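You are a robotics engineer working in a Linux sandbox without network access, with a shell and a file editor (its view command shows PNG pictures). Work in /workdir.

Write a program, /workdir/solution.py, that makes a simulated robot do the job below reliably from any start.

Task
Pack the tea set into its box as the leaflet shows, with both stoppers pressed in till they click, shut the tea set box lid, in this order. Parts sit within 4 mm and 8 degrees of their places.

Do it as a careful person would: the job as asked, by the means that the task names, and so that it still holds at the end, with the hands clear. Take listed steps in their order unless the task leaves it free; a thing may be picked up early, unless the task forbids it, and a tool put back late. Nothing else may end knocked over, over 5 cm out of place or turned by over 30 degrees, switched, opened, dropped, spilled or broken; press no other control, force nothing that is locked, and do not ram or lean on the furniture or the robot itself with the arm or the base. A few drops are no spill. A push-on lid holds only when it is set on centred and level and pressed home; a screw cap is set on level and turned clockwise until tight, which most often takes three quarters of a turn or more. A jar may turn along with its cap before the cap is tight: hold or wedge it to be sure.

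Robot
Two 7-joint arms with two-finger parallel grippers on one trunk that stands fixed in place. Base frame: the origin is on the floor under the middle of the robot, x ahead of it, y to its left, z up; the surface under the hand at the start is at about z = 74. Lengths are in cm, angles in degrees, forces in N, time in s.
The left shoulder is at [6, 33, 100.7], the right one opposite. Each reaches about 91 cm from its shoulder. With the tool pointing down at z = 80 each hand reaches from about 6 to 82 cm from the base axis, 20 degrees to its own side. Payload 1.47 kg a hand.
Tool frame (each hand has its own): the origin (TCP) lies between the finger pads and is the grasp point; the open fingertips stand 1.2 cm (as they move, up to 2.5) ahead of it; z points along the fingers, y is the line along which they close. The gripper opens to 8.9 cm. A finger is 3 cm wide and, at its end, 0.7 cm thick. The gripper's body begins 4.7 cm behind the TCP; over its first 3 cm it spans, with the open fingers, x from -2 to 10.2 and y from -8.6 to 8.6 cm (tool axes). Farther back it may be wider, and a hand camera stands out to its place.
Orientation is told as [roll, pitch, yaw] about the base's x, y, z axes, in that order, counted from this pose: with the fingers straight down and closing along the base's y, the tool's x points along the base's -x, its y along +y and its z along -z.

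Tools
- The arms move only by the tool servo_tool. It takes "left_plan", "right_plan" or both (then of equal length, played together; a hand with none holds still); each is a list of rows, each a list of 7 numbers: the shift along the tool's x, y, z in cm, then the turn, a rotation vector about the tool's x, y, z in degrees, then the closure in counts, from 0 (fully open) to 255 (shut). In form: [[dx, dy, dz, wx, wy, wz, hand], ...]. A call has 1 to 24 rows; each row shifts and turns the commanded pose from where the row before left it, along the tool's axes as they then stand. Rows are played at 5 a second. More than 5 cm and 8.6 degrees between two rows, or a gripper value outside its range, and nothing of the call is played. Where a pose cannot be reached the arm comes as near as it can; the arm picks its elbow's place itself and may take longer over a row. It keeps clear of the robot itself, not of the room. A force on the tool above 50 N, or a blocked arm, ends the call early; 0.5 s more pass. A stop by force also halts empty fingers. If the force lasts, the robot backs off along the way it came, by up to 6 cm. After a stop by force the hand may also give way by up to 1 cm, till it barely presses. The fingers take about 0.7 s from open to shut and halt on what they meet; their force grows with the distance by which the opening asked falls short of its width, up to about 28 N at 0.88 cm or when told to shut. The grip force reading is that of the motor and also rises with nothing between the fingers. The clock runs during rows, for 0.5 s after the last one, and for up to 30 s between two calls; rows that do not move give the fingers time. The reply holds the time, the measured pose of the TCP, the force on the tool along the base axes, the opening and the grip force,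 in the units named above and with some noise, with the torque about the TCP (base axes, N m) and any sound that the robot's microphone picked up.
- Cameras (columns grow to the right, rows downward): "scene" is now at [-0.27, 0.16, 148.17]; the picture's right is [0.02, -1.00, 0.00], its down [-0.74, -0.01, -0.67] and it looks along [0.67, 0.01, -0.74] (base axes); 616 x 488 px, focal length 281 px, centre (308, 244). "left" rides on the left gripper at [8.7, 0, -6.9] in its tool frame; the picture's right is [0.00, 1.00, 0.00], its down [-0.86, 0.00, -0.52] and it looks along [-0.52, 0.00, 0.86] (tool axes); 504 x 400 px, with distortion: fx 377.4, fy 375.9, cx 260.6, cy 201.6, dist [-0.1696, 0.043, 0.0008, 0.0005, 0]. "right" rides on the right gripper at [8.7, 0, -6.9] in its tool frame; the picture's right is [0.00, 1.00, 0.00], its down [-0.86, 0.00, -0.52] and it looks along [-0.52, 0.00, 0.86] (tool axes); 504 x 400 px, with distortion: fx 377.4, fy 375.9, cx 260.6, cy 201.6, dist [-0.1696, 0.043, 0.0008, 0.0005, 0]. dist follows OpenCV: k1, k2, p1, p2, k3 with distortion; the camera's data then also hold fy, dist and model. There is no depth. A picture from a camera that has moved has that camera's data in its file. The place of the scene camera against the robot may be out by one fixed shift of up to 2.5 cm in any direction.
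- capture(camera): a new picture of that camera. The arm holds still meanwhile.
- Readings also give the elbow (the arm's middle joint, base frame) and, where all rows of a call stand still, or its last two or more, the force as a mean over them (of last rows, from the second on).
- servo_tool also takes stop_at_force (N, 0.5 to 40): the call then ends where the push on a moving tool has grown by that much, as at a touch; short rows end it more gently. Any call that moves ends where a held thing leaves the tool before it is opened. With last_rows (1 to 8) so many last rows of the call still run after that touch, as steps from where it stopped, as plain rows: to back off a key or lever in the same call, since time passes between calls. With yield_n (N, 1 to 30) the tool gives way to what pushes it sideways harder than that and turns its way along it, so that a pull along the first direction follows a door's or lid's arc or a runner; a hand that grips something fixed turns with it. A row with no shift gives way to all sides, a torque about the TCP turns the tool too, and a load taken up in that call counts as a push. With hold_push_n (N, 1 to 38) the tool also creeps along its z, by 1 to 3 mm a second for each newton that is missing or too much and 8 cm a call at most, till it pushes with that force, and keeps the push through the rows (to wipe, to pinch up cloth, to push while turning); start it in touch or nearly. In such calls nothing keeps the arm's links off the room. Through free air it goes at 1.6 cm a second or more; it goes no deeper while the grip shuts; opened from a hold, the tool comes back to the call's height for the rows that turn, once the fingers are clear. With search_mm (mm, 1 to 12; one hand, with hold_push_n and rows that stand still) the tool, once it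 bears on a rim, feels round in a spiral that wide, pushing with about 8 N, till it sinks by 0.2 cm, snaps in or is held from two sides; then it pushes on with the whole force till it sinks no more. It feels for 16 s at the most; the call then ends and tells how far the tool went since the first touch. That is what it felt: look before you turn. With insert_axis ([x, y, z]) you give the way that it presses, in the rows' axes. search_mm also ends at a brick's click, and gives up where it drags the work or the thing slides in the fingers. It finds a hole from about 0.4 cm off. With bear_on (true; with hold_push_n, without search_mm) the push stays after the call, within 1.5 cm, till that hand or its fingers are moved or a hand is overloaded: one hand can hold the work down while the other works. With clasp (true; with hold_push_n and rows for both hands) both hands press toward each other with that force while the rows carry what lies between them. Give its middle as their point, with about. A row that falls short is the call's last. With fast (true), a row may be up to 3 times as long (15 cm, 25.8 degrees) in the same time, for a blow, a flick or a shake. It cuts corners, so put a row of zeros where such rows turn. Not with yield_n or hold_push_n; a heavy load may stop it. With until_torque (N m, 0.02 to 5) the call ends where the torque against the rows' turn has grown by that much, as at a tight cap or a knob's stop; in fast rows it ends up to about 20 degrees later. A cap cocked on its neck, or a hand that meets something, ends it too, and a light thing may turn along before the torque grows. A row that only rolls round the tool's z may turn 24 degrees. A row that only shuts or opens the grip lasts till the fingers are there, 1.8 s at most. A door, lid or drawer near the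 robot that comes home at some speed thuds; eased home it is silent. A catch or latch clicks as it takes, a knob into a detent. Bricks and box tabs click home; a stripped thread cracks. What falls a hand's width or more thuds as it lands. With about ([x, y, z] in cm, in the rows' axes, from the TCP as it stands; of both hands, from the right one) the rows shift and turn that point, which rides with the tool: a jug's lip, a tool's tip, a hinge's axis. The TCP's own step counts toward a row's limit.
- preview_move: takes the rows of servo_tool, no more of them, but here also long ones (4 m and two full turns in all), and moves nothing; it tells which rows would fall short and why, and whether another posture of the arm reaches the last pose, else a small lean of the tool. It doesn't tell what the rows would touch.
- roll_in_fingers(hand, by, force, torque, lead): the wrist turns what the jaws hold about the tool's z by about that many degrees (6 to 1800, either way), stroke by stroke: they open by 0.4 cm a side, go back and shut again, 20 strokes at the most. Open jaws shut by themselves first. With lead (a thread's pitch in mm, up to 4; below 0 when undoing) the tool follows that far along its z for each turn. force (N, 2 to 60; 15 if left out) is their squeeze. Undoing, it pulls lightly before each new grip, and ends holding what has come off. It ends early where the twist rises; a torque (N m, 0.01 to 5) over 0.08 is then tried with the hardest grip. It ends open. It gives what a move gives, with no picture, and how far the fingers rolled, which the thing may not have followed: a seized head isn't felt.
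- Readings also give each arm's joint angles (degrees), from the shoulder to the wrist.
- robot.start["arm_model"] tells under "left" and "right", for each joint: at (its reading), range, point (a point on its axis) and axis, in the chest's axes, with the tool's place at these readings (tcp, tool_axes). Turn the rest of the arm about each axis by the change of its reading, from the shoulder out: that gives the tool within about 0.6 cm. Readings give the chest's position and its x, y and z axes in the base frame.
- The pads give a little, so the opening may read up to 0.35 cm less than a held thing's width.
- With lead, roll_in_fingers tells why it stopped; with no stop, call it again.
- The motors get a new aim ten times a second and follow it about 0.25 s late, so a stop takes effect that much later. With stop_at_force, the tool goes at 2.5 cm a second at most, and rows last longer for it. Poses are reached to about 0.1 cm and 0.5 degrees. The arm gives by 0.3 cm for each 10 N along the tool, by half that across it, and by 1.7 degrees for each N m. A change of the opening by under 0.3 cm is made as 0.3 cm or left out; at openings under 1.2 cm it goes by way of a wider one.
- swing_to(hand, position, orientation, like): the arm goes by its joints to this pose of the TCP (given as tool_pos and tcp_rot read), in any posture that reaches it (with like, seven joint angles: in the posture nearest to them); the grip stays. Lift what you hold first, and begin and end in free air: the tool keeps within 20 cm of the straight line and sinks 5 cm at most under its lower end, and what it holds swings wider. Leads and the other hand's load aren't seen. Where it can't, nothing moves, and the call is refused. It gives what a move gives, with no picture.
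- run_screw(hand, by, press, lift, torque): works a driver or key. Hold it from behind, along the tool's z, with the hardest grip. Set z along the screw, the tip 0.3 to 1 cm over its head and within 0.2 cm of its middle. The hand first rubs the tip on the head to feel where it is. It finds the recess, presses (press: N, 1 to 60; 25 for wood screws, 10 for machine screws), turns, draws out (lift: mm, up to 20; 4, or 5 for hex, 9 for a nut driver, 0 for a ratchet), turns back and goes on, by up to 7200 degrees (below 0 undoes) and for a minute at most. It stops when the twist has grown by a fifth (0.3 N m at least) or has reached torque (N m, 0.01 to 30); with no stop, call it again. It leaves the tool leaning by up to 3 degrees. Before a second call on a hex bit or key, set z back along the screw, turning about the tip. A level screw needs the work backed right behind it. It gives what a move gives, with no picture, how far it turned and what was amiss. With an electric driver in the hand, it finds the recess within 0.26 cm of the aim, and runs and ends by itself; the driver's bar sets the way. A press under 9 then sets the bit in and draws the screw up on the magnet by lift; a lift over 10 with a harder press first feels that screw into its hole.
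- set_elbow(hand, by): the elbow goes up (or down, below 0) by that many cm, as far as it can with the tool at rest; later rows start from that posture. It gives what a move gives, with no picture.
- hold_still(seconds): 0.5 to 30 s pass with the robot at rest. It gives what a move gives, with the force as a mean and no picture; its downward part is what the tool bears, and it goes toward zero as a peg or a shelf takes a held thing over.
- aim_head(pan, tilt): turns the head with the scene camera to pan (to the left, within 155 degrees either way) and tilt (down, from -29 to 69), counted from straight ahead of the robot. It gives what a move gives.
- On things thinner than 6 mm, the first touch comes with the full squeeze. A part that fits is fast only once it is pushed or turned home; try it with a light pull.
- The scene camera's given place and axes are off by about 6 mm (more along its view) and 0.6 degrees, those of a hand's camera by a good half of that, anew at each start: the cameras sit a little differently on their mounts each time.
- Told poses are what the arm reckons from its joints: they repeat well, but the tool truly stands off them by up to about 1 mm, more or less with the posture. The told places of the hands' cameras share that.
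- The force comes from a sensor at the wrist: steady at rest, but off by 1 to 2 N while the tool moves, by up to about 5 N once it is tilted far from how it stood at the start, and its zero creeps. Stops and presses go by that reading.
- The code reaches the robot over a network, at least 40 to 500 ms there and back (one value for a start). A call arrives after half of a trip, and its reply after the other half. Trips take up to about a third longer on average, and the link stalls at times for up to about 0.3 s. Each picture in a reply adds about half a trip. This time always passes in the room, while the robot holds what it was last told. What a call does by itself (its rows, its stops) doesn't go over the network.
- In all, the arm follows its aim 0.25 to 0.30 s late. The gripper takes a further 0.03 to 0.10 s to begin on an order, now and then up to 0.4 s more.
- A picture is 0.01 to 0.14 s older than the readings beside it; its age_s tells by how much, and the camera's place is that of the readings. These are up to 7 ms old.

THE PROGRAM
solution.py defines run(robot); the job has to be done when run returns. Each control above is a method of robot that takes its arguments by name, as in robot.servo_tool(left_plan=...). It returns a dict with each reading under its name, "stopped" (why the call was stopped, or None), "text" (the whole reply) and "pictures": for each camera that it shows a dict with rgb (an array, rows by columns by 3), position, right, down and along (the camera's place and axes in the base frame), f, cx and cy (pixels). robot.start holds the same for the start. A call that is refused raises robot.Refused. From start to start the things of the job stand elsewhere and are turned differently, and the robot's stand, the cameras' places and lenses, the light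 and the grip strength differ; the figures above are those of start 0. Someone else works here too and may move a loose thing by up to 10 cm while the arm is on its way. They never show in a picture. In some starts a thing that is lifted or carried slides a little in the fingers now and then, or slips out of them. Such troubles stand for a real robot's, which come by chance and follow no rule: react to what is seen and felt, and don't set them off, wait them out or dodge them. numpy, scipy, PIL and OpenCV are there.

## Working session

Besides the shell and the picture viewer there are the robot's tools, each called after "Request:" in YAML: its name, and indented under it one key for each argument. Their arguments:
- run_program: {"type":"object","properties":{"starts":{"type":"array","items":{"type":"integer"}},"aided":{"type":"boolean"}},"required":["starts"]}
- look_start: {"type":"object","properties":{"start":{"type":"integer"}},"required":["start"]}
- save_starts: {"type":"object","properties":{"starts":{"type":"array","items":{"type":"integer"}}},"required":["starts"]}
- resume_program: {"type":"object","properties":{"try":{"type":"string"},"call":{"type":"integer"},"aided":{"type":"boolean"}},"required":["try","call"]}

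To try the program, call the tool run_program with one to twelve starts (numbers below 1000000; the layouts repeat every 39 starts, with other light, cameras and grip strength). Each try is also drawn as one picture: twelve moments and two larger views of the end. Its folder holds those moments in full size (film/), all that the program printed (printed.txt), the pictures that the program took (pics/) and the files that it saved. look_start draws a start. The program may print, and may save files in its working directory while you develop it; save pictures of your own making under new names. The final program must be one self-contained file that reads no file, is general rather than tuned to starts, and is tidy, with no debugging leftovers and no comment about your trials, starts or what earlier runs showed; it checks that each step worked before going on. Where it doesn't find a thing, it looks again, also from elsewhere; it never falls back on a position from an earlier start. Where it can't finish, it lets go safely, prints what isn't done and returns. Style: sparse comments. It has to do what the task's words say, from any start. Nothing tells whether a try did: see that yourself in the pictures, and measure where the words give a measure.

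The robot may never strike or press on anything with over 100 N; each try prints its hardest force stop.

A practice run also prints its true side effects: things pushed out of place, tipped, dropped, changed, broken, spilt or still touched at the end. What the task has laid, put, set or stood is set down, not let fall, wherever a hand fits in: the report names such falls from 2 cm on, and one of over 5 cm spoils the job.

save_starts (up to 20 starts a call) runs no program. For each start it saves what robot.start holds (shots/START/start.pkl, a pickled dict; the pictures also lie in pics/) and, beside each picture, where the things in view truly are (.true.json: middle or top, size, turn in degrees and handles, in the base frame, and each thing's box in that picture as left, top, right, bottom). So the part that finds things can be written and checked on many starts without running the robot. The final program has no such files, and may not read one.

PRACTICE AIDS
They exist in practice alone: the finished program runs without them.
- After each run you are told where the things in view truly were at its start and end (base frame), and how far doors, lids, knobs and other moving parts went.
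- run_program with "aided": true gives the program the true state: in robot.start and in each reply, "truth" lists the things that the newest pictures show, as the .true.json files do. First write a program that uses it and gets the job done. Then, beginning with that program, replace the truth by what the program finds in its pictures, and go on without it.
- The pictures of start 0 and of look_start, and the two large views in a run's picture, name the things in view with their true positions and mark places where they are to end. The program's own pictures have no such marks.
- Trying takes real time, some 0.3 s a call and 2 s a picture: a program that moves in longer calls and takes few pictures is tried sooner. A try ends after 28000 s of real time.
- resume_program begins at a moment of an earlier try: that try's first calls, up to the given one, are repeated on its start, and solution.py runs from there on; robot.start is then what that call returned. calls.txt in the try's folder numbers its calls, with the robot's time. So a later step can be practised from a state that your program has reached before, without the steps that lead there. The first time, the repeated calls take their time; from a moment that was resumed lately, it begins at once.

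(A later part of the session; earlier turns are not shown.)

View /workdir/dev/v.png

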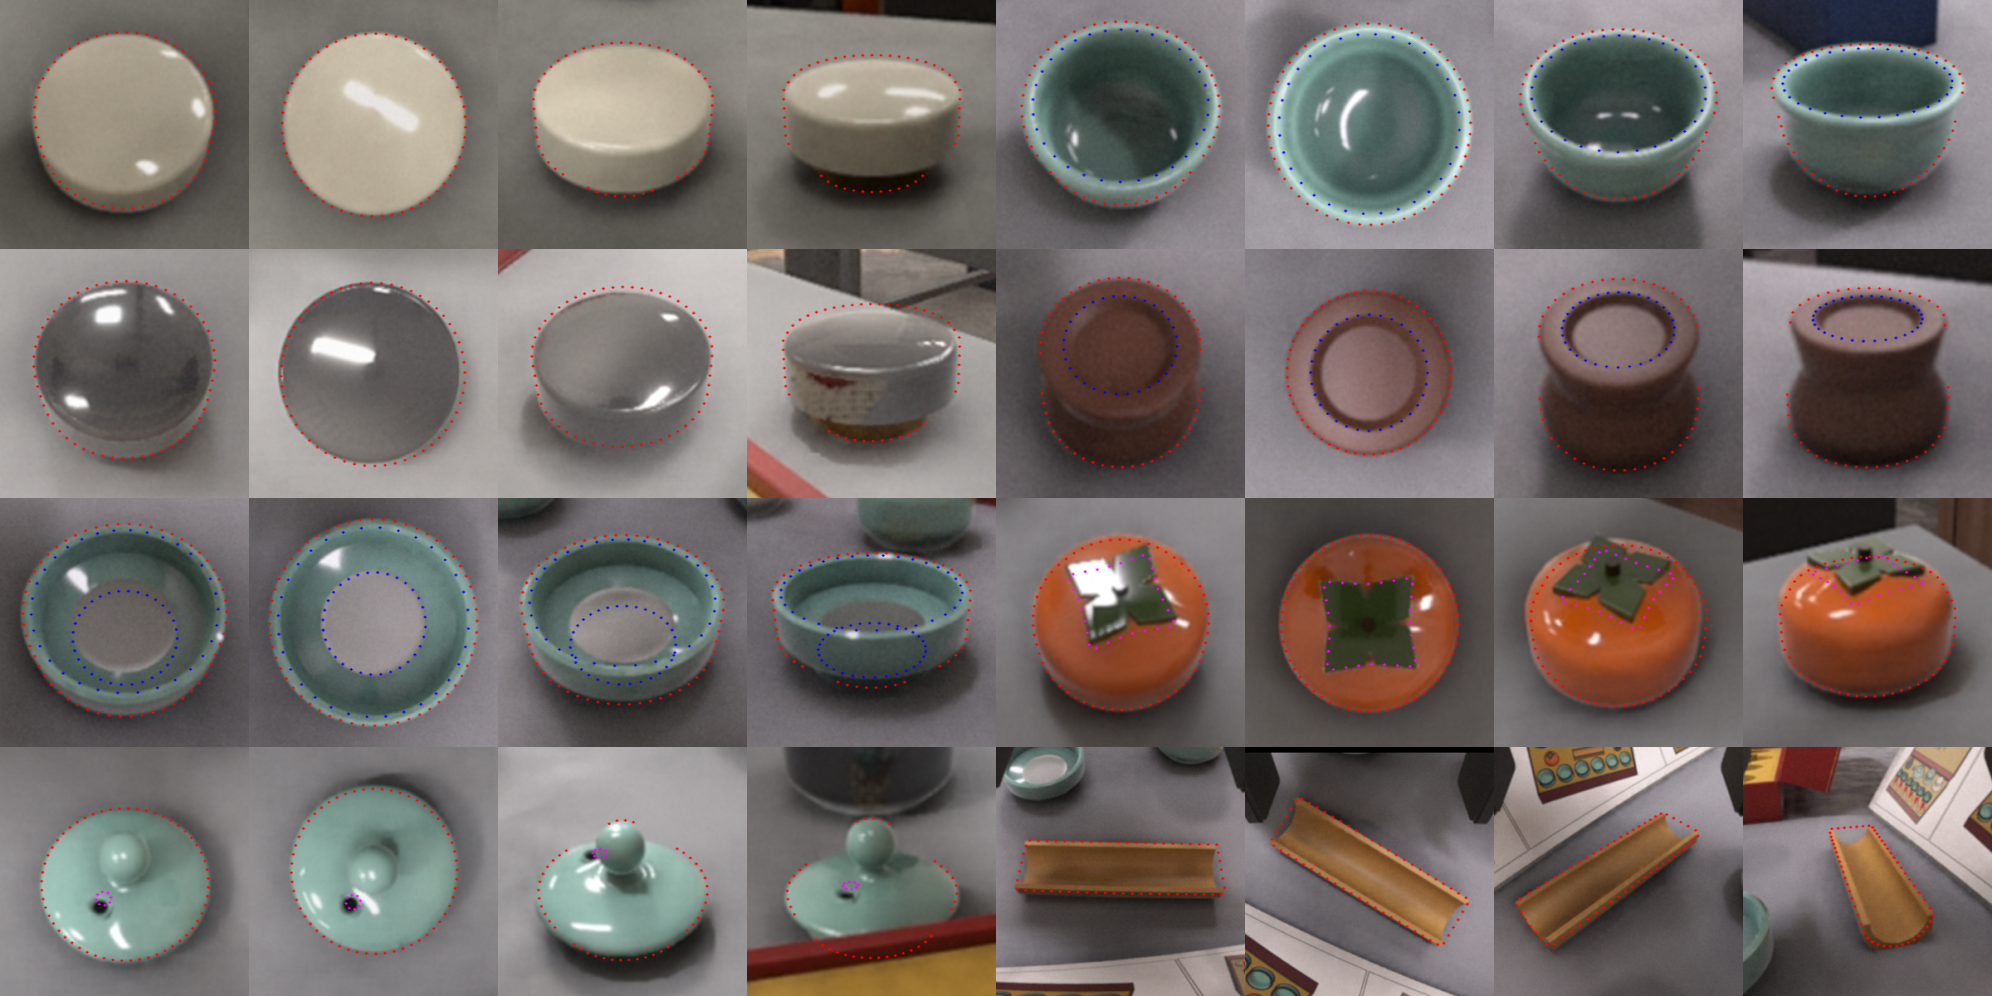

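```bash
cd /workdir/dev && cat > prof2.py <<'EOF'
from prof import *
from scipy.optimize import least_squares
def ring(r,z,c=(0,0),n=32): return outline(circle(r,z,n,c))
def petm(a):
    c=[(a[0],0,a[1]),(a[2],a[3],a[4]),(a[5],a[5],a[4]),(a[3],a[2],a[4])]
    return outline(np.vstack([apply(frame(turn=t),c) for t in range(0,360,90)]),0.45)
def potm(a):
    h=[(a[0],a[1],a[2]),(a[3],a[1],a[4]),(a[5],0,a[6]),(a[3],-a[1],a[4]),(a[0],-a[1],a[2])]
    return ring(a[7],a[8],(a[9],0),10)
def pitm(a):
    t=np.linspace(-60,60,41);r=a[0]+a[1]*np.clip(1.04-np.hypot(t,5)/a[2],0,1)**1.5
    return outline(np.c_[-r*cos(t),-r*sin(t),np.full(41,a[3])],closed=False)
S={'white caddy':(None,[(1.65,4.95)],None,[]),'white stopper':([(1.3,0),(1.55,.9),(2.0,.9),(2.05,1.1),(2.05,1.9),(1.85,2.1),(1.0,2.2)],[],None,[]),
'pot':(None,[(1.6,4.3),(2.0,4.75)],potm,[0,0,0,0,0,0,0,.25,4.45,4.85]),'pitcher':([(1.7,0),(2.4,.5),(2.9,1.2),(2.95,1.8),(2.9,2.6),(2.5,4.2),(2.65,5.05),(2.55,5.2)],[(2.35,5.1)],pitm,[2.62,.5,42,5.12]),
'strainer':([(1.8,0),(1.98,.95),(2.9,1.05),(2.95,2.25),(2.85,2.4)],[(1.68,.8)],None,[]),'pot lid':(None,[],lambda a:ring(a[0],a[1],(a[2],0),8),[.17,1.28,1.0]),
'cup':([(1.4,0),(2.0,.7),(2.35,1.5),(2.38,2.4),(2.52,2.75),(2.42,2.9)],[],None,[]),'tea pet':([(1.3,0),(1.85,.45),(2.05,.9),(2.05,1.6),(1.8,2.1),(1.1,2.45)],[],petm,[1.45,2.65,.85,.52,2.65,.55]),'lid rest':([(1.55,0),(1.7,.3),(1.7,.9),(1.4,1.6),(1.6,2.4),(1.45,2.6)],[(1.1,2.6)],None,[])}
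for name in sys.argv[1:] or S:
    name=name.replace('_',' ');k0=K[name];prof,rings,mf,ma=S[name];prof=np.array(prof or k0.profile,float);rings=np.array(rings,float).reshape(-1,2)
    G=groups(name);data=[]
    for g in G:
        vs,T=joint(replace(k0,marks=None,cloud=None),g);data.append((vs,T))
    nv=sum(len(vs) for vs,_ in data);n1=prof.size;n2=n1+rings.size;n3=n2+len(ma)
    x0=np.r_[prof.ravel(),rings.ravel(),ma,np.zeros(3*len(G)+3*nv)];x=x0.copy()
    def items(x):
        kind=replace(k0,profile=x[:n1].reshape(-1,2).tolist(),cloud=None,rings=x[n1:n2].reshape(-1,2).tolist(),marks=mf(x[n2:n3]) if mf else None);j=n3+3*len(G)
        for gi,(vs,T) in enumerate(data):
            d=x[n3+3*gi:n3+3*gi+3]
            for v in vs:
                yield kind,v,frame(x[j:j+3])@T@frame((d[0],d[1],0),d[2]*10); j+=3
    for span in (0.25,0.15,0.1,0.08):
        obs=[]
        for kind,v,T in items(x):
            pts,px,nr,_=find_edges(v,silhouette(v,kind,T,90),T,span);E=np.r_[kind.inner,kind.marks];o=[]
            for i in range(len(E)):
                pass
            if len(E):
                f=find_edges(v,E,T,span);idx=[int(norm(E[:,0]-q).argmin()) for q in f[0]];o=(idx,f[1],f[2])
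            obs.append((px,nr,o))
        def res(x):
            r=[]
            for (kind,v,T),(px,nr,o) in zip(items(x),obs):
                c=v.project(apply(T,kind.cloud));s=v.scale(T[:3,3])
                r.append(((c@nr.T).max(0)-(px*nr).sum(1))/s)
                if len(o): r.append(((v.project(apply(T,np.r_[kind.inner,kind.marks][o[0],0]))-o[1])*o[2]).sum(1)/s)
            w=np.r_[np.full(n3,0.12),np.full(3*len(G),0.02),np.full(3*nv,0.8)];w[1]=5
            return np.r_[np.concatenate(r),(x-x0)*w]
        s=least_squares(res,x,loss='cauchy',f_scale=0.03,max_nfev=6,diff_step=None,x_scale=1);x=s.x
    print(name,x[:n1].reshape(-1,2).round(2).tolist(),'rings',x[n1:n2].round(2),'marks',x[n2:n3].round(2),'med %.3f'%np.median(np.abs(s.fun[:-len(x)])),'view shifts sd',x[n3+3*len(G):].reshape(-1,3).std(0),'yaw',x[n3+2:n3+3*len(G):3]*10,flush=True)
EOF
(python3 prof2.py white_caddy white_stopper pot pitcher > /tmp/a.txt &  python3 prof2.py strainer pot_lid cup tea_pet lid_rest > /tmp/b.txt; wait); cat /tmp/a.txt /tmp/b.txt; python3 - <<'EOF'
import sys;sys.path.insert(0,'/workdir/dev')
from data import *
print({k:t['size'] for k,t in parts(2)[1]})
EOF
```

```text
white caddy [[1.99, 0.0], [2.67, 0.67], [2.77, 0.98], [2.77, 3.32], [2.74, 3.56], [2.0, 4.5], [2.0, 5.03]] rings [1.66 5.  ] marks [] med 0.008 view shifts sd [0.03 0.03 0.02] yaw [-0.76 -0.12]
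white stopper [[1.29, -0.0], [1.55, 0.9], [2.05, 0.81], [2.05, 1.02], [2.04, 1.97], [1.99, 2.03], [1.0, 2.2]] rings [] marks [] med 0.005 view shifts sd [0.04 0.07 0.07] yaw [-1.12 -0.05]
pot [[1.9, 0.0], [2.98, 0.57], [3.2, 1.13], [3.55, 1.59], [3.67, 2.53], [3.45, 3.33], [3.08, 4.0], [2.16, 4.74]] rings [1.7  4.54 2.1  4.76] marks [ 0.   -0.    0.   -0.    0.   -0.    0.    0.24  4.48  4.56] med 0.014 view shifts sd [0.03 0.11 0.05] yaw [-0.88 -0.06]
pitcher [[1.7, 0.0], [2.04, 0.01], [2.86, 0.97], [2.9, 1.22], [2.91, 2.53], [2.5, 4.2], [2.61, 5.1], [2.45, 5.32]] rings [2.25 5.07] marks [ 2.59  0.62 31.49  5.22] med 0.015 view shifts sd [0.03 0.05 0.06] yaw [0.42 0.55 0.26]
strainer [[1.62, 0.0], [1.98, 0.95], [2.91, 1.14], [2.98, 2.32], [2.62, 2.55]] rings [1.67 0.94] marks [] med 0.008 view shifts sd [0.03 0.03 0.06] yaw [-1.34  2.8 ]
pot lid [[1.45, -0.0], [1.6, 0.65], [2.01, 0.79], [2.03, 0.9], [1.7, 1.2], [0.4, 1.5], [0.55, 2.15], [0.36, 2.66], [0.11, 2.77]] rings [] marks [0.13 1.34 1.02] med 0.008 view shifts sd [0.05 0.09 0.05] yaw [ 0.95  0.55 -0.9 ]
cup [[1.49, 0.18], [2.05, 0.67], [2.26, 1.15], [2.38, 2.4], [2.55, 2.83], [2.44, 2.97]] rings [] marks [] med 0.010 view shifts sd [0.06 0.05 0.06] yaw [0.52 0.02 0.12]
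tea pet [[1.36, 0.0], [1.84, 0.35], [2.0, 0.59], [1.95, 1.95], [1.83, 2.19], [1.1, 2.44]] rings [] marks [1.38 2.76 0.79 0.45 2.8  0.54] med 0.015 view shifts sd [0.03 0.03 0.06] yaw [-0.84 -0.15 -0.56]
lid rest [[1.57, 0.0], [1.64, 0.29], [1.67, 0.57], [1.4, 1.6], [1.58, 2.48], [1.53, 2.57]] rings [1.08 2.61] marks [] med 0.007 view shifts sd [0.04 0.04 0.02] yaw [-5.45 -0.09  3.42]
{'black caddy': [5.5, 5.5, 5.0], 'white caddy': [5.5, 5.5, 5.0], 'pot': [10.3, 7.2, 4.8], 'pot lid': [4.0, 4.0, 2.7], 'pitcher': [5.8, 5.8, 5.2], 'strainer': [5.9, 5.9, 2.4], 'cup': [5.1, 5.1, 2.9], 'pet': [4.1, 4.1, 2.8], 'rest': [3.4, 3.4, 2.6], 'scoop': [11.0, 3.0, 1.5]}
```

```bash
cd /workdir/dev && python3 - <<'EOF'
from ed import *
cut(A,"def pot_marks","SCOOP = Kind",'''def pot_marks():
    handle = [(-3.9, 0.45, 3.7), (-4.9, 0.45, 3.3), (-5.4, 0, 2.8), (-4.9, -0.45, 3.3), (-3.9, -0.45, 3.7)]
    return np.r_[outline(handle, 0.25, False), outline(circle(0.24, 4.48, 10, (4.56, 0)))]


def pitcher_marks():
    a = np.linspace(-45, 45, 31)
    r = 2.59 + 0.62 * np.clip(1.04 - np.hypot(a, 5) / 31.5, 0, 1) ** 1.5
    return outline(np.c_[-r * cos(a), -r * sin(a), np.full(31, 5.2)], closed=False)


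def pet_marks():
    corners = [(1.42, 0, 2.7), (0.8, 0.46, 2.75), (0.54, 0.54, 2.75), (0.46, 0.8, 2.75)]
    return outline(np.vstack([apply(frame(turn=a), corners) for a in range(0, 360, 90)]), 0.3)


def caddy(colour):
    return Kind(f'{colour} caddy', colour, [(2.0, 0), (2.67, 0.67), (2.77, 1.0), (2.77, 3.3), (2.73, 3.56),
                                            (2.0, 4.5), (2.0, 5.0)], 5.45, 2.7, 3.1, [(1.66, 5.0)])


def stopper(colour):
    return Kind(f'{colour} stopper', colour, [(1.3, 0), (1.55, 0.8), (2.05, 0.82), (2.05, 1.97), (1.98, 2.05),
                                              (1.0, 2.2)], 4.05, 1.05, 1.7)


SIDEWAYS = [a + b for a in (0, 180) for b in range(-45, 46, 15)]
POT = Kind('pot', 'celadon', [(1.9, 0), (2.95, 0.57), (3.53, 1.59), (3.65, 2.5), (3.45, 3.33), (3.06, 4.0),
                              (2.14, 4.76)], 7.2, 2.3, 2.55, [(1.7, 4.54)], pot_marks(), 360, SIDEWAYS,
           [(-4.6, 0.9, 1.2, 4.0), (4.0, 1.0, 2.0, 4.6)])
PITCHER = Kind('pitcher', 'celadon', [(2.04, 0), (2.86, 0.97), (2.91, 1.25), (2.91, 2.53), (2.5, 4.2), (2.61, 5.1),
                                      (2.5, 5.25)], 5.2, 4.2, 4.9, [(2.25, 5.07)], pitcher_marks(), 360, SIDEWAYS)
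STRAINER = Kind('strainer', 'celadon', [(1.62, 0), (1.98, 0.95), (2.91, 1.14), (2.97, 2.3), (2.8, 2.43)],
                5.9, 1.2, 2.0, [(1.67, 0.94)])
POT_LID = Kind('pot lid', 'celadon', [(1.45, 0), (1.6, 0.65), (2.01, 0.78), (2.02, 0.9), (1.7, 1.2), (0.4, 1.5),
                                      (0.56, 2.15), (0.38, 2.6), (0.1, 2.74)], 1.15, 1.6, 2.15, (),
               outline(circle(0.16, 1.33, 8, (1.02, 0))), 360)
CUP = Kind('cup', 'celadon', [(1.3, 0), (2.05, 0.67), (2.26, 1.15), (2.38, 2.4), (2.55, 2.8), (2.45, 2.94)],
           5.05, 1.95, 2.7, [(2.2, 2.8)])
PET = Kind('tea pet', 'orange', [(1.36, 0), (1.84, 0.35), (2.0, 0.6), (2.03, 1.3), (1.95, 1.95), (1.83, 2.19),
                                 (1.1, 2.44)], 4.0, 1.05, 1.45, (), pet_marks(), 90)
REST = Kind('lid rest', 'clay', [(1.57, 0), (1.66, 0.3), (1.68, 0.6), (1.4, 1.6), (1.58, 2.48), (1.52, 2.58)],
            3.1, 1.4, 2.3, [(1.08, 2.6)])
''')
sub(C,"if kind.round else at > 0","if kind.round else (\n        np.hypot(points[:, 1], points[:, 2] - 1.5) > 1.4)")
EOF
cat tdet.py | head -40; python3 - <<'EOF'
import sys;sys.path.insert(0,'/workdir/dev')
from data import *
o,st=survey(0);print(len(o),[ (x[0],x[1]) for x in o]);print(o[1][2].keys(), len(o[1]))
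EOF
```

```text
import sys,time
from data import *
exec(''.join(open('../src/'+f).read() for f in ('a_models.py','b_arm.py','c_vision.py','d_world.py')))
np.set_printoptions(precision=2,suppress=True,linewidth=170)
NAME={'pet':'tea pet','rest':'lid rest'}
def views(s):
    out,st=survey(s);box,P=parts(s);B=frame([*box['centre'][:2],74],box['yaw']);V=[];bal={}
    for tag,h,rd,pic,tr in sorted(out,key=lambda o:o[0]!='box'):
        if h=='scene': continue
        if h not in bal:
            v=View(pic);ring=apply(B,outline(rectangle(-22,22,-15,11,0),1)[:,0]);bal[h]=np.nanmedian(v.sample(v.project(ring)),0)[:2]
        v=View(pic,bal[h]);v.solids=box_solids(B,108)
        T=frame(rd[h+'_tool_pos']);T[:3,:3]=Rotation.from_euler('xyz',rd[h+'_tcp_rot'],degrees=True).as_matrix()@DOWN
        fb=finger_balls(rd[h+'_opening']);v.cover_balls(apply(T,fb[:,:3]),fb[:,3]+.45);v.rgb=pic['rgb'];v.tag=h+' '+tag;V.append(v)
    return V,[(NAME.get(k,k),t) for k,t in P],B
if __name__=='__main__':
  import collections
  SC=collections.defaultdict(list)
  for s in map(int,sys.argv[1:]) if sys.argv[1:] else STARTS:
    V,P,B=views(s);hit=collections.Counter();t0=time.time();bad=[]
    for i,v in enumerate(V):
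        for opt,share,kind in detect(v):
            sc,pose=opt[kind];d=[np.hypot(*(pose[:2,3]-t['centre'][:2])) for k,t in P];j=int(np.argmin(d))
            if d[j]<1.5 and P[j][0]==kind.name:
                hit[j]+=1;row=[sc,max([o[0] for k,o in opt.items() if k is not kind]+[0]),d[j]]
                if kind.period:
                    T,c=turn_of(v,kind,pose) if len(kind.marks) else (pose,1);e=abs(wrap(yaw_of(T)-P[j][1]['yaw'],kind.period));SC[kind.name+(' yaw ok' if e<10 else ' yaw bad')].append([c,e])
                SC[kind.name].append(row)
            else: bad.append('%d:%s%.2f@%.0f,%.0f%s'%(i,kind.name,sc,*pose[:2,3],'='+P[j][0] if d[j]<1.5 else ''))
    print(s,'%.1fs'%(time.time()-t0),'missed',[(P[j][0],P[j][1]['centre'][:2]) for j in range(len(P)) if not hit[j]],bad)
  for k,v in sorted(SC.items()): print('%-18s %3d'%(k,len(v)),*np.percentile(v,[5,50,95],axis=0).T)
7 [('scene', 'scene'), ('near', 'left'), ('box', 'left'), ('far', 'left'), ('near', 'right'), ('box', 'right'), ('far', 'right')]
dict_keys(['stopped', 'text', 'clock', 'left_tool_pos', 'left_tcp_rot', 'left_wrist_force', 'left_moment', 'left_opening', 'left_grip_force', 'left_joint angles', 'left_elbow', 'right_tool_pos', 'right_tcp_rot', 'right_wrist_force', 'right_moment', 'right_opening', 'right_grip_force', 'right_joint angles', 'right_elbow', 'chest position', 'chest axes', 'head pan, tilt']) 5
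```

```bash
cd /workdir/dev && cat > mkset.py <<'EOF'
# cache of views with truth: list of dict(tag,pic,balance,eye,tool,opening,box,angle,things=[(name,xy,yaw)])
from pics import *
from data import *
import sys,os
NAME={'pet':'tea pet','rest':'lid rest'}
out=[]
for s in STARTS:
    o,st=survey(s);box,P=parts(s);B=frame([*box['centre'][:2],74],box['yaw']);bal={};eye={}
    for tag,h,rd,pic,tr in sorted(o,key=lambda o:o[0]!='box'):
        if h=='scene': continue
        if h not in bal:
            v=View(pic);ring=apply(B,outline(rectangle(-22,22,-15,11,0),1)[:,0]);bal[h]=np.nanmedian(v.sample(v.project(ring)),0)[:2]
        T=frame(rd[h+'_tool_pos']);T[:3,:3]=Rotation.from_euler('xyz',rd[h+'_tcp_rot'],degrees=True).as_matrix()@DOWN
        out.append(dict(tag=f's{s}{h[0]}{tag}',side=h,pic=pic,balance=bal[h],eye=np.zeros(6),tool=T,opening=rd[h+'_opening'],box=B,angle=108,s=s,things=[(NAME.get(k,k),t['centre'][:2],t['yaw']) for k,t in P]))
for run in sys.argv[1:]:
  for d in sorted(glob.glob(f'/workdir/runs/{run}*')):
    name=os.path.basename(d);s=int(name.split('start')[1]);P=pics(name);L=[(NAME.get(k,k),t['centre'][:2],t['yaw']) for k,t in parts(s%39)[1]]
    last={p['side']:p for p in P}
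    for i,p in enumerate(P):
        if p['side']=='scene' or p['load'] or i<3 or not p['truth']: continue
        th=[]
        for t in p['truth']:
            k=KIND.get(t['name']) or (t['name'].split()[-1] if t['name'].split()[-1] in('caddy','stopper') else None)
            if not k or t.get('tilt',0)>5 or t['foot_top_z'][0]>74.2: continue
            k=NAME.get(k,k)
            if k in('caddy','stopper'): k=min([l for l in L if l[0].endswith(k)],key=lambda l:abs(l[1][1]-t['centre'][1]))[0]
            th.append((k,t['centre'][:2],t['yaw']))
        if len(p['truth'])>=16: th+=[l for l in L if all(norm(np.subtract(l[1],t[1]))>1 for t in th) and not any(q[2] is not None and q[0]==l[0] for q in p['parts'])]
        q={k:p[k] for k in('side','pic','tool','opening','box','angle')};q.update(tag=f'{name[:3]}s{s}#{i}',eye=last[p['side']]['eye'],balance=last[p['side']]['balance'],s=s,things=th,who=p['who'])
        if i<11: q['box']=P[11]['box']
        out.append(q)
for q in out: q['pic']=dict(q['pic'],rgb=cv2.imencode('.png',q['pic']['rgb'])[1])
pickle.dump(out,open('/tmp/set.pkl','wb'));print(len(out))
EOF
python3 mkset.py 021 022
cat > tdet.py <<'EOF'
from pics import *
import collections,sys,time
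from multiprocessing import Pool
cv2.setNumThreads(1)
SET=pickle.load(open('/tmp/set.pkl','rb'));K={k.name:k for k in KINDS}
def getv(i):
    p=dict(SET[i]);p['pic']=dict(p['pic'],rgb=cv2.imdecode(p['pic']['rgb'],1));v=mkview(p);v.solids=box_solids(p['box'],p['angle']);return p,v
def tpose(n,c,y): return frame([*c,74],y if K[n].period else 0)@frame((0.35*(n=='pot'),0,0))
def visible(p,v,j):
    n,c,y=p['things'][j];T=tpose(n,c,y)
    if v.depth(T[:3,3])>48 or v.depth(T[:3,3])<6: return 0
    sol=[cuboid(frame([*c2,74]),(-r,r),(-r,r),(0,K[n2].height)) for k,(n2,c2,y2) in enumerate(p['things']) if k!=j for r in [K[n2].radius*.85]]
    return v.but(solids=v.solids+sol).shows(apply(T,silhouette(v,K[n],T)[:,0])).mean()
def crop(p,v,T,kind,text,size=160,draw=True):
    m=apply(T,(0,0,kind.height/2));c=v.project(m);k=size/2/(max(np.abs(kind.hull[:,0]).max()+1.2,4)*v.scale(m))
    M=np.array([[-k,0,size/2+k*c[0]],[0,-k,size/2+k*c[1]]]);im=cv2.warpAffine(p['pic']['rgb'][...,::-1],M,(size,size),flags=cv2.INTER_CUBIC)
    if draw:
        for x in v.project(apply(T,silhouette(v,kind,T,16)[:,0]))@M[:,:2].T+M[:,2]: cv2.circle(im,tuple((x*16).round().astype(int).tolist()),12,(0,0,255),-1,cv2.LINE_AA,4)
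    for r,t in enumerate(text): cv2.putText(im,t,(2,11+r*(size-15)),0,0.38,(0,255,255),1)
    return im
def one(i):
    p,v=getv(i);t0=time.time();B=inverse(p['box'])
    def ok(pt): l=apply(B,pt);return (abs(l[0])>HALF_X or abs(l[1])>HALF_Y) and 20<pt[0]<100 and abs(pt[1])<70
    pa=[b for b in blobs(v) if ok(b[1])];D=[d for d in detect(v,pa) if ok(d[0][d[1]][1][:3,3])];dt=time.time()-t0;R=[];used=set()
    for j,(n,c,y) in enumerate(p['things']):
        T=tpose(n,c,y);vis=visible(p,v,j);m=[k for k,(o,kd) in enumerate(D) if kd.name==n and norm((o[kd][1]-T)[:2,3])<1.5]
        used|=set(m)
        if m:
            o,kd=D[m[0]];R.append(('hit' if vis>.85 else 'part',n,o[kd][0],norm((o[kd][1]-T)[:2,3]) if p['eye'].any() else np.nan,None))
        elif vis>.85:
            cand=any(b[0]==K[n].colour and norm((b[1]-T[:3,3])[:2])<K[n].radius+1.5 for b in pa)
            o=judge(v,K[n].colour,T[:3,3]+UP*K[n].height/2,y).get(K[n],[0])
            R.append(('miss',n,0,0,crop(p,v,T,K[n],[f'{i} {n}','%s %.2f'%('' if cand else 'NOBLOB',o[0])])))
    for k,(o,kd) in enumerate(D):
        if k not in used: R.append(('false',kd.name,o[kd][0],0,crop(p,v,o[kd][1],kd,[f'{i} {kd.name}','%.2f'%o[kd][0]])))
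    return R,dt
if __name__=='__main__':
    step=int(sys.argv[1]) if sys.argv[1:] else 1
    with Pool(2) as pool: out=pool.map(one,range(0,len(SET),step),4)
    R=[r for o in out for r in o[0]];print('s/pic %.2f'%np.mean([o[1] for o in out]))
    for n in K:
        c=collections.Counter(r[0] for r in R if r[1]==n);h=np.array([r[2:4] for r in R if r[1]==n and r[0]=='hit'])
        print('%-14s'%n,*['%s %3d'%(k,c[k]) for k in('hit','miss','part','false')],'score',np.percentile(h[:,0],[5,50]),'err',np.nanpercentile(h[:,1],[50,95]))
    for w in('miss','false'):
        ims=[r[4] for r in sorted(R,key=lambda r:r[1]) if r[0]==w];ims=ims[::len(ims)//73+1]
        if ims: sheet(ims,12,f'/workdir/dev/{w}.png')
EOF
time python3 tdet.py 2
```

```text
632
s/pic 0.53
white caddy    hit  23 miss   4 part   5 false   0 score [0.63 0.98] err [0.14 0.24]
black caddy    hit  11 miss  31 part   0 false   0 score [0.51 0.54] err [0.08 0.13]
pitcher        hit  28 miss  14 part   2 false   0 score [0.51 0.74] err [0.13 0.26]
pot            hit  21 miss   5 part   4 false   0 score [0.54 0.73] err [0.43 0.56]
white stopper  hit  28 miss   1 part   9 false  24 score [0.69 0.92] err [0.16 0.26]
black stopper  hit  15 miss  19 part   2 false  11 score [0.53 0.62] err [0.17 0.75]
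strainer       hit  32 miss   8 part   3 false   4 score [0.59 0.95] err [0.15 0.25]
pot lid        hit  47 miss   6 part   9 false   1 score [0.57 1.  ] err [0.16 0.3 ]
lid rest       hit  50 miss   0 part   6 false   0 score [0.65 1.  ] err [0.18 0.33]
scoop          hit  34 miss  13 part   5 false   2 score [0.59 0.79] err [0.17 0.28]
tea pet        hit  21 miss  27 part   3 false   0 score [0.51 0.74] err [0.11 0.35]
cup            hit 202 miss  23 part  47 false   2 score [0.57 0.89] err [0.13 0.25]
real	1m33.324s
user	2m56.233s
sys	0m1.034s
```

View /workdir/dev/miss.png

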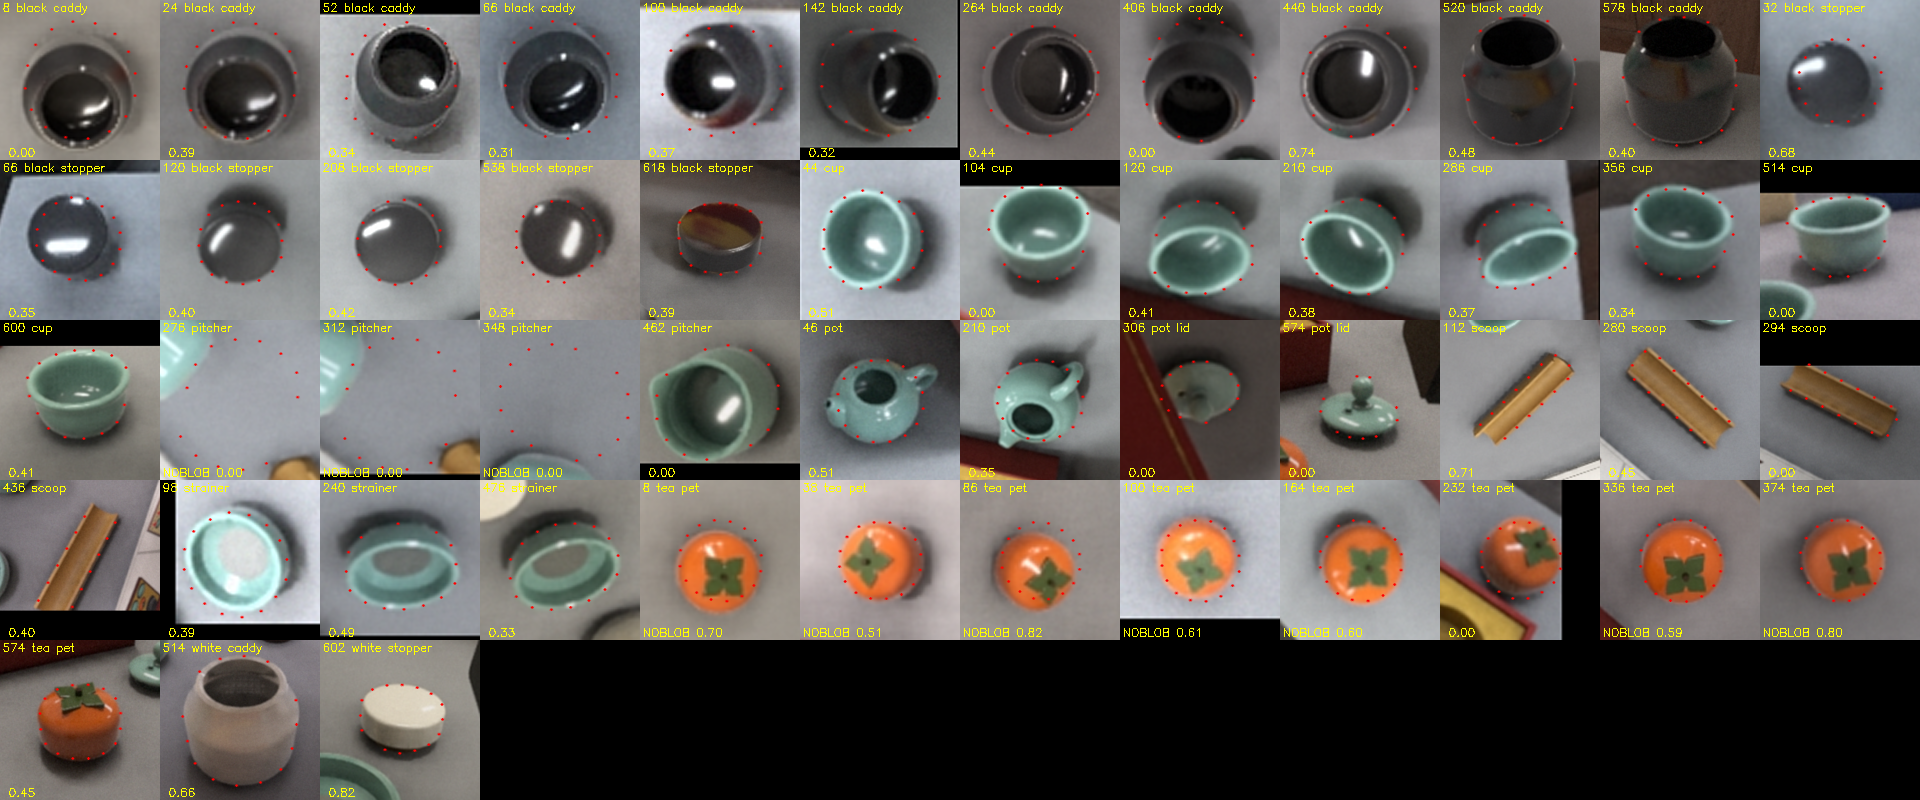

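View /workdir/dev/false.png

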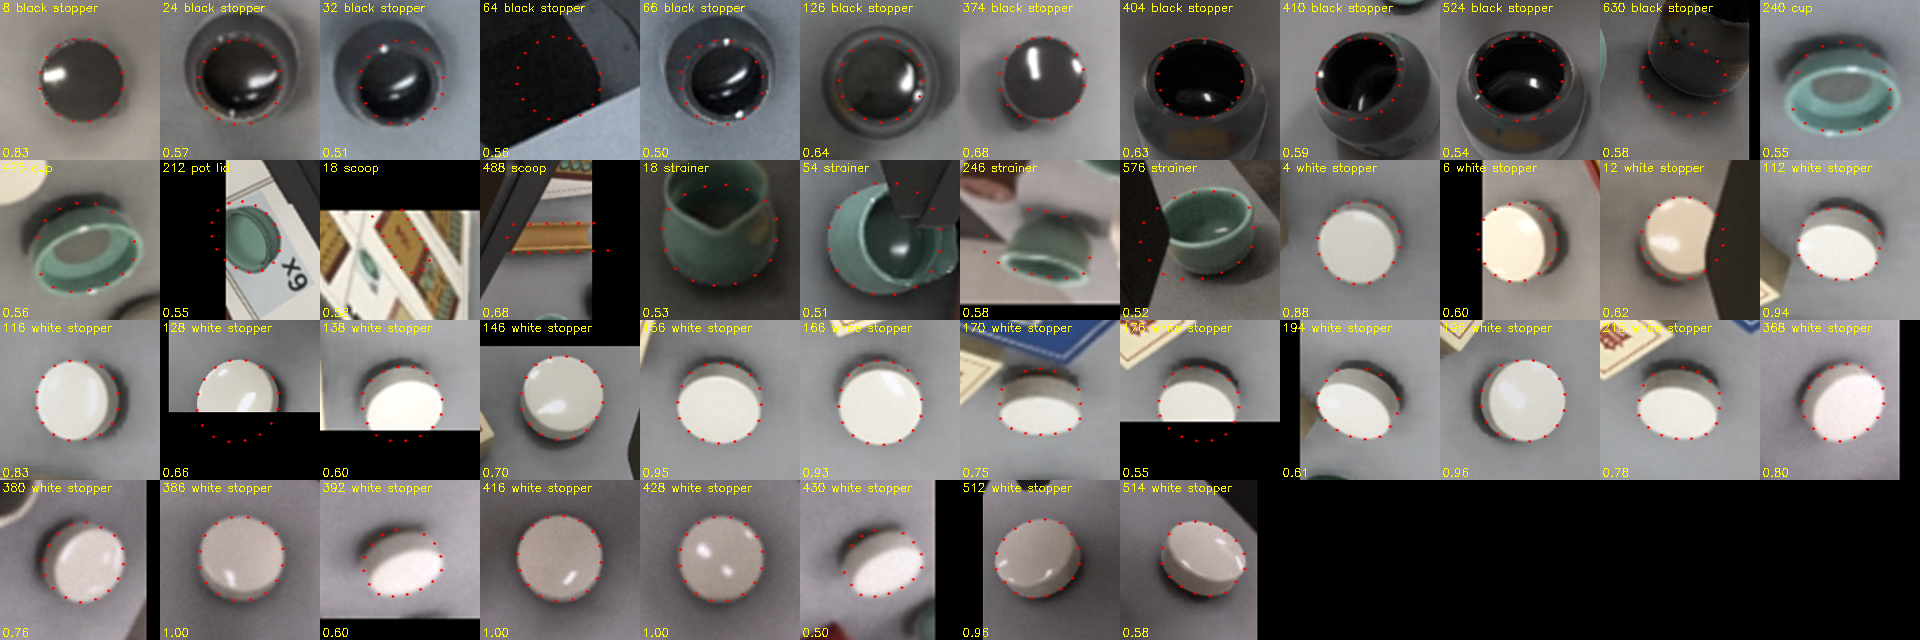

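```bash
cd /workdir/dev && python3 - <<'EOF'
from ed import *
sub('dev/mkset.py',"            if k in('caddy','stopper'): k=min([l for l in L if l[0].endswith(k)],key=lambda l:abs(l[1][1]-t['centre'][1]))[0]\n",
"""            if k in('caddy','stopper'):
                m=min([l for l in L if l[0].endswith(k)],key=lambda l:abs(l[1][1]-t['centre'][1]));k=m[0]
                if abs(m[1][1]-t['centre'][1])>14 and len([l for l in L if l[0].endswith(k[6:])])==1: k=dict(white='black',black='white')[k[:5]]+k[5:]
""")
sub(A,"            self.cloud = np.vstack([circle(r, z, 56) for r, z in self.profile])","""            # The upright walls of the black glaze mirror the table, so only what lies above them shows.
            lowest = self.z[self.r == self.radius].max() if self.colour == 'black' else 0
            self.cloud = np.vstack([circle(r, z, 56) for r, z in self.profile if z >= lowest])""")
EOF
python3 mkset.py 021 022; cat > t4.py <<'EOF'
from tdet import *
def st(i):
    p,v=getv(i);R=[]
    for j,(n,c,y) in enumerate(p['things']):
        if visible(p,v,j)<.9: continue
        k=K[n];T,ag=settle(v,k,apply(tpose(n,c,y),(0,0,k.height/2)),y)
        if ag<.5 or norm((T-tpose(n,c,y))[:2,3])>1: continue
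        px,nr=on_screen(v,silhouette(v,k,T),T);s=v.scale(T[:3,3])
        far=v.sample(px+nr*1.5*s);tab=np.nanpercentile(far[:,2],60)
        f=lambda t:np.nanmedian(t.reshape(-1,3),0)-[0,0,tab]
        R.append((n,f(v.sample(px[:,None]-nr[:,None]*np.array([.2,.35,.5])[:,None]*s)),f(far),*[f(v.sample(v.project(apply(T,circle(*a,16))))) for a in [(.8*k.rings[0][0],k.rings[0][1]) if k.rings else (.7,k.height)]],ag))
    return R
with Pool(2) as pool: R=[r for o in pool.map(st,range(0,len(SET),2),4) for r in o]
for n in K:
    a=np.array([r[1] for r in R if r[0]==n]);m=np.array([r[3] for r in R if r[0]==n]);P=lambda x:np.nanpercentile(x,[2,50,98])
    print('%-13s %3d'%(n,len(a)),'hue',P(bearing(a[:,:2])%360).round(),'sat',P(norm(a[:,:2])),'L',P(a[:,2]),'| mid',P(m[:,0]),P(m[:,1]),P(m[:,2]),'ag',P([r[4] for r in R if r[0]==n]))
a=np.array([r[2] for r in R]);print(P(a[:,0]),P(a[:,1]))
EOF
python3 t4.py
```

```text
632
white caddy    25 hue [103. 109. 116.] sat [0.05 0.07 0.1 ] L [-0.1   0.13  0.3 ] | mid [-0.08 -0.03 -0.02] [0.07 0.1  0.13] [-0.84 -0.58 -0.29] ag [0.58 1.   1.  ]
black caddy    37 hue [120. 160. 251.] sat [0.   0.02 0.05] L [-1.   -0.68 -0.33] | mid [-0.04 -0.02  0.02] [-0.05 -0.    0.04] [-2.33 -1.7  -0.92] ag [0.52 0.66 0.91]
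pitcher        32 hue [16. 21. 32.] sat [0.16 0.2  0.21] L [-0.4  -0.13  0.04] | mid [0.2  0.25 0.28] [0.07 0.09 0.13] [-0.88 -0.55 -0.34] ag [0.52 0.79 0.99]
pot            26 hue [17. 18. 24.] sat [0.19 0.21 0.22] L [-0.07  0.06  0.19] | mid [0.14 0.27 0.33] [0.06 0.08 0.12] [-1.48 -0.9  -0.45] ag [0.6  0.83 0.91]
white stopper  28 hue [ 98. 104. 111.] sat [0.05 0.06 0.08] L [0.24 0.36 0.43] | mid [-0.03 -0.01 -0.01] [0.04 0.06 0.07] [0.29 0.39 0.48] ag [0.85 0.96 1.  ]
black stopper  28 hue [145. 187. 246.] sat [0.01 0.02 0.2 ] L [-0.93 -0.78 -0.51] | mid [-0.28 -0.02 -0.01] [-0.02 -0.01  0.07] [-1.   -0.83 -0.53] ag [0.53 0.78 0.97]
strainer       38 hue [16. 18. 24.] sat [0.19 0.22 0.25] L [-0.31 -0.07  0.04] | mid [-0.    0.01  0.09] [0.02 0.04 0.07] [-0.24  0.1   0.38] ag [0.57 0.96 1.  ]
pot lid        51 hue [16. 18. 55.] sat [0.14 0.21 0.22] L [0.01 0.1  0.22] | mid [-0.08  0.2   0.22] [-0.    0.06  0.15] [-0.42  0.03  0.14] ag [0.73 1.   1.  ]
lid rest       47 hue [151. 154. 157.] sat [0.23 0.32 0.37] L [-0.91 -0.72 -0.3 ] | mid [-0.35 -0.32 -0.21] [0.08 0.15 0.19] [-0.76 -0.52 -0.37] ag [0.55 1.   1.  ]
scoop          43 hue [117. 119. 122.] sat [0.49 0.57 0.61] L [-0.48 -0.23 -0.06] | mid [-0.32 -0.27 -0.23] [0.43 0.5  0.55] [-0.3  -0.16 -0.08] ag [0.54 0.83 1.  ]
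tea pet        45 hue [135. 139. 148.] sat [0.48 0.75 0.91] L [-0.61 -0.24 -0.13] | mid [-0.28  0.02  0.13] [0.25 0.45 0.51] [-0.68 -0.57 -0.34] ag [0.56 0.71 1.  ]
cup           216 hue [15. 18. 25.] sat [0.17 0.2  0.23] L [-0.44 -0.04  0.15] | mid [0.24 0.28 0.3 ] [0.07 0.08 0.1 ] [-0.7  -0.41 -0.22] ag [0.67 0.96 1.  ]
[-0.04  0.    0.01] [-0.01  0.    0.04]
```

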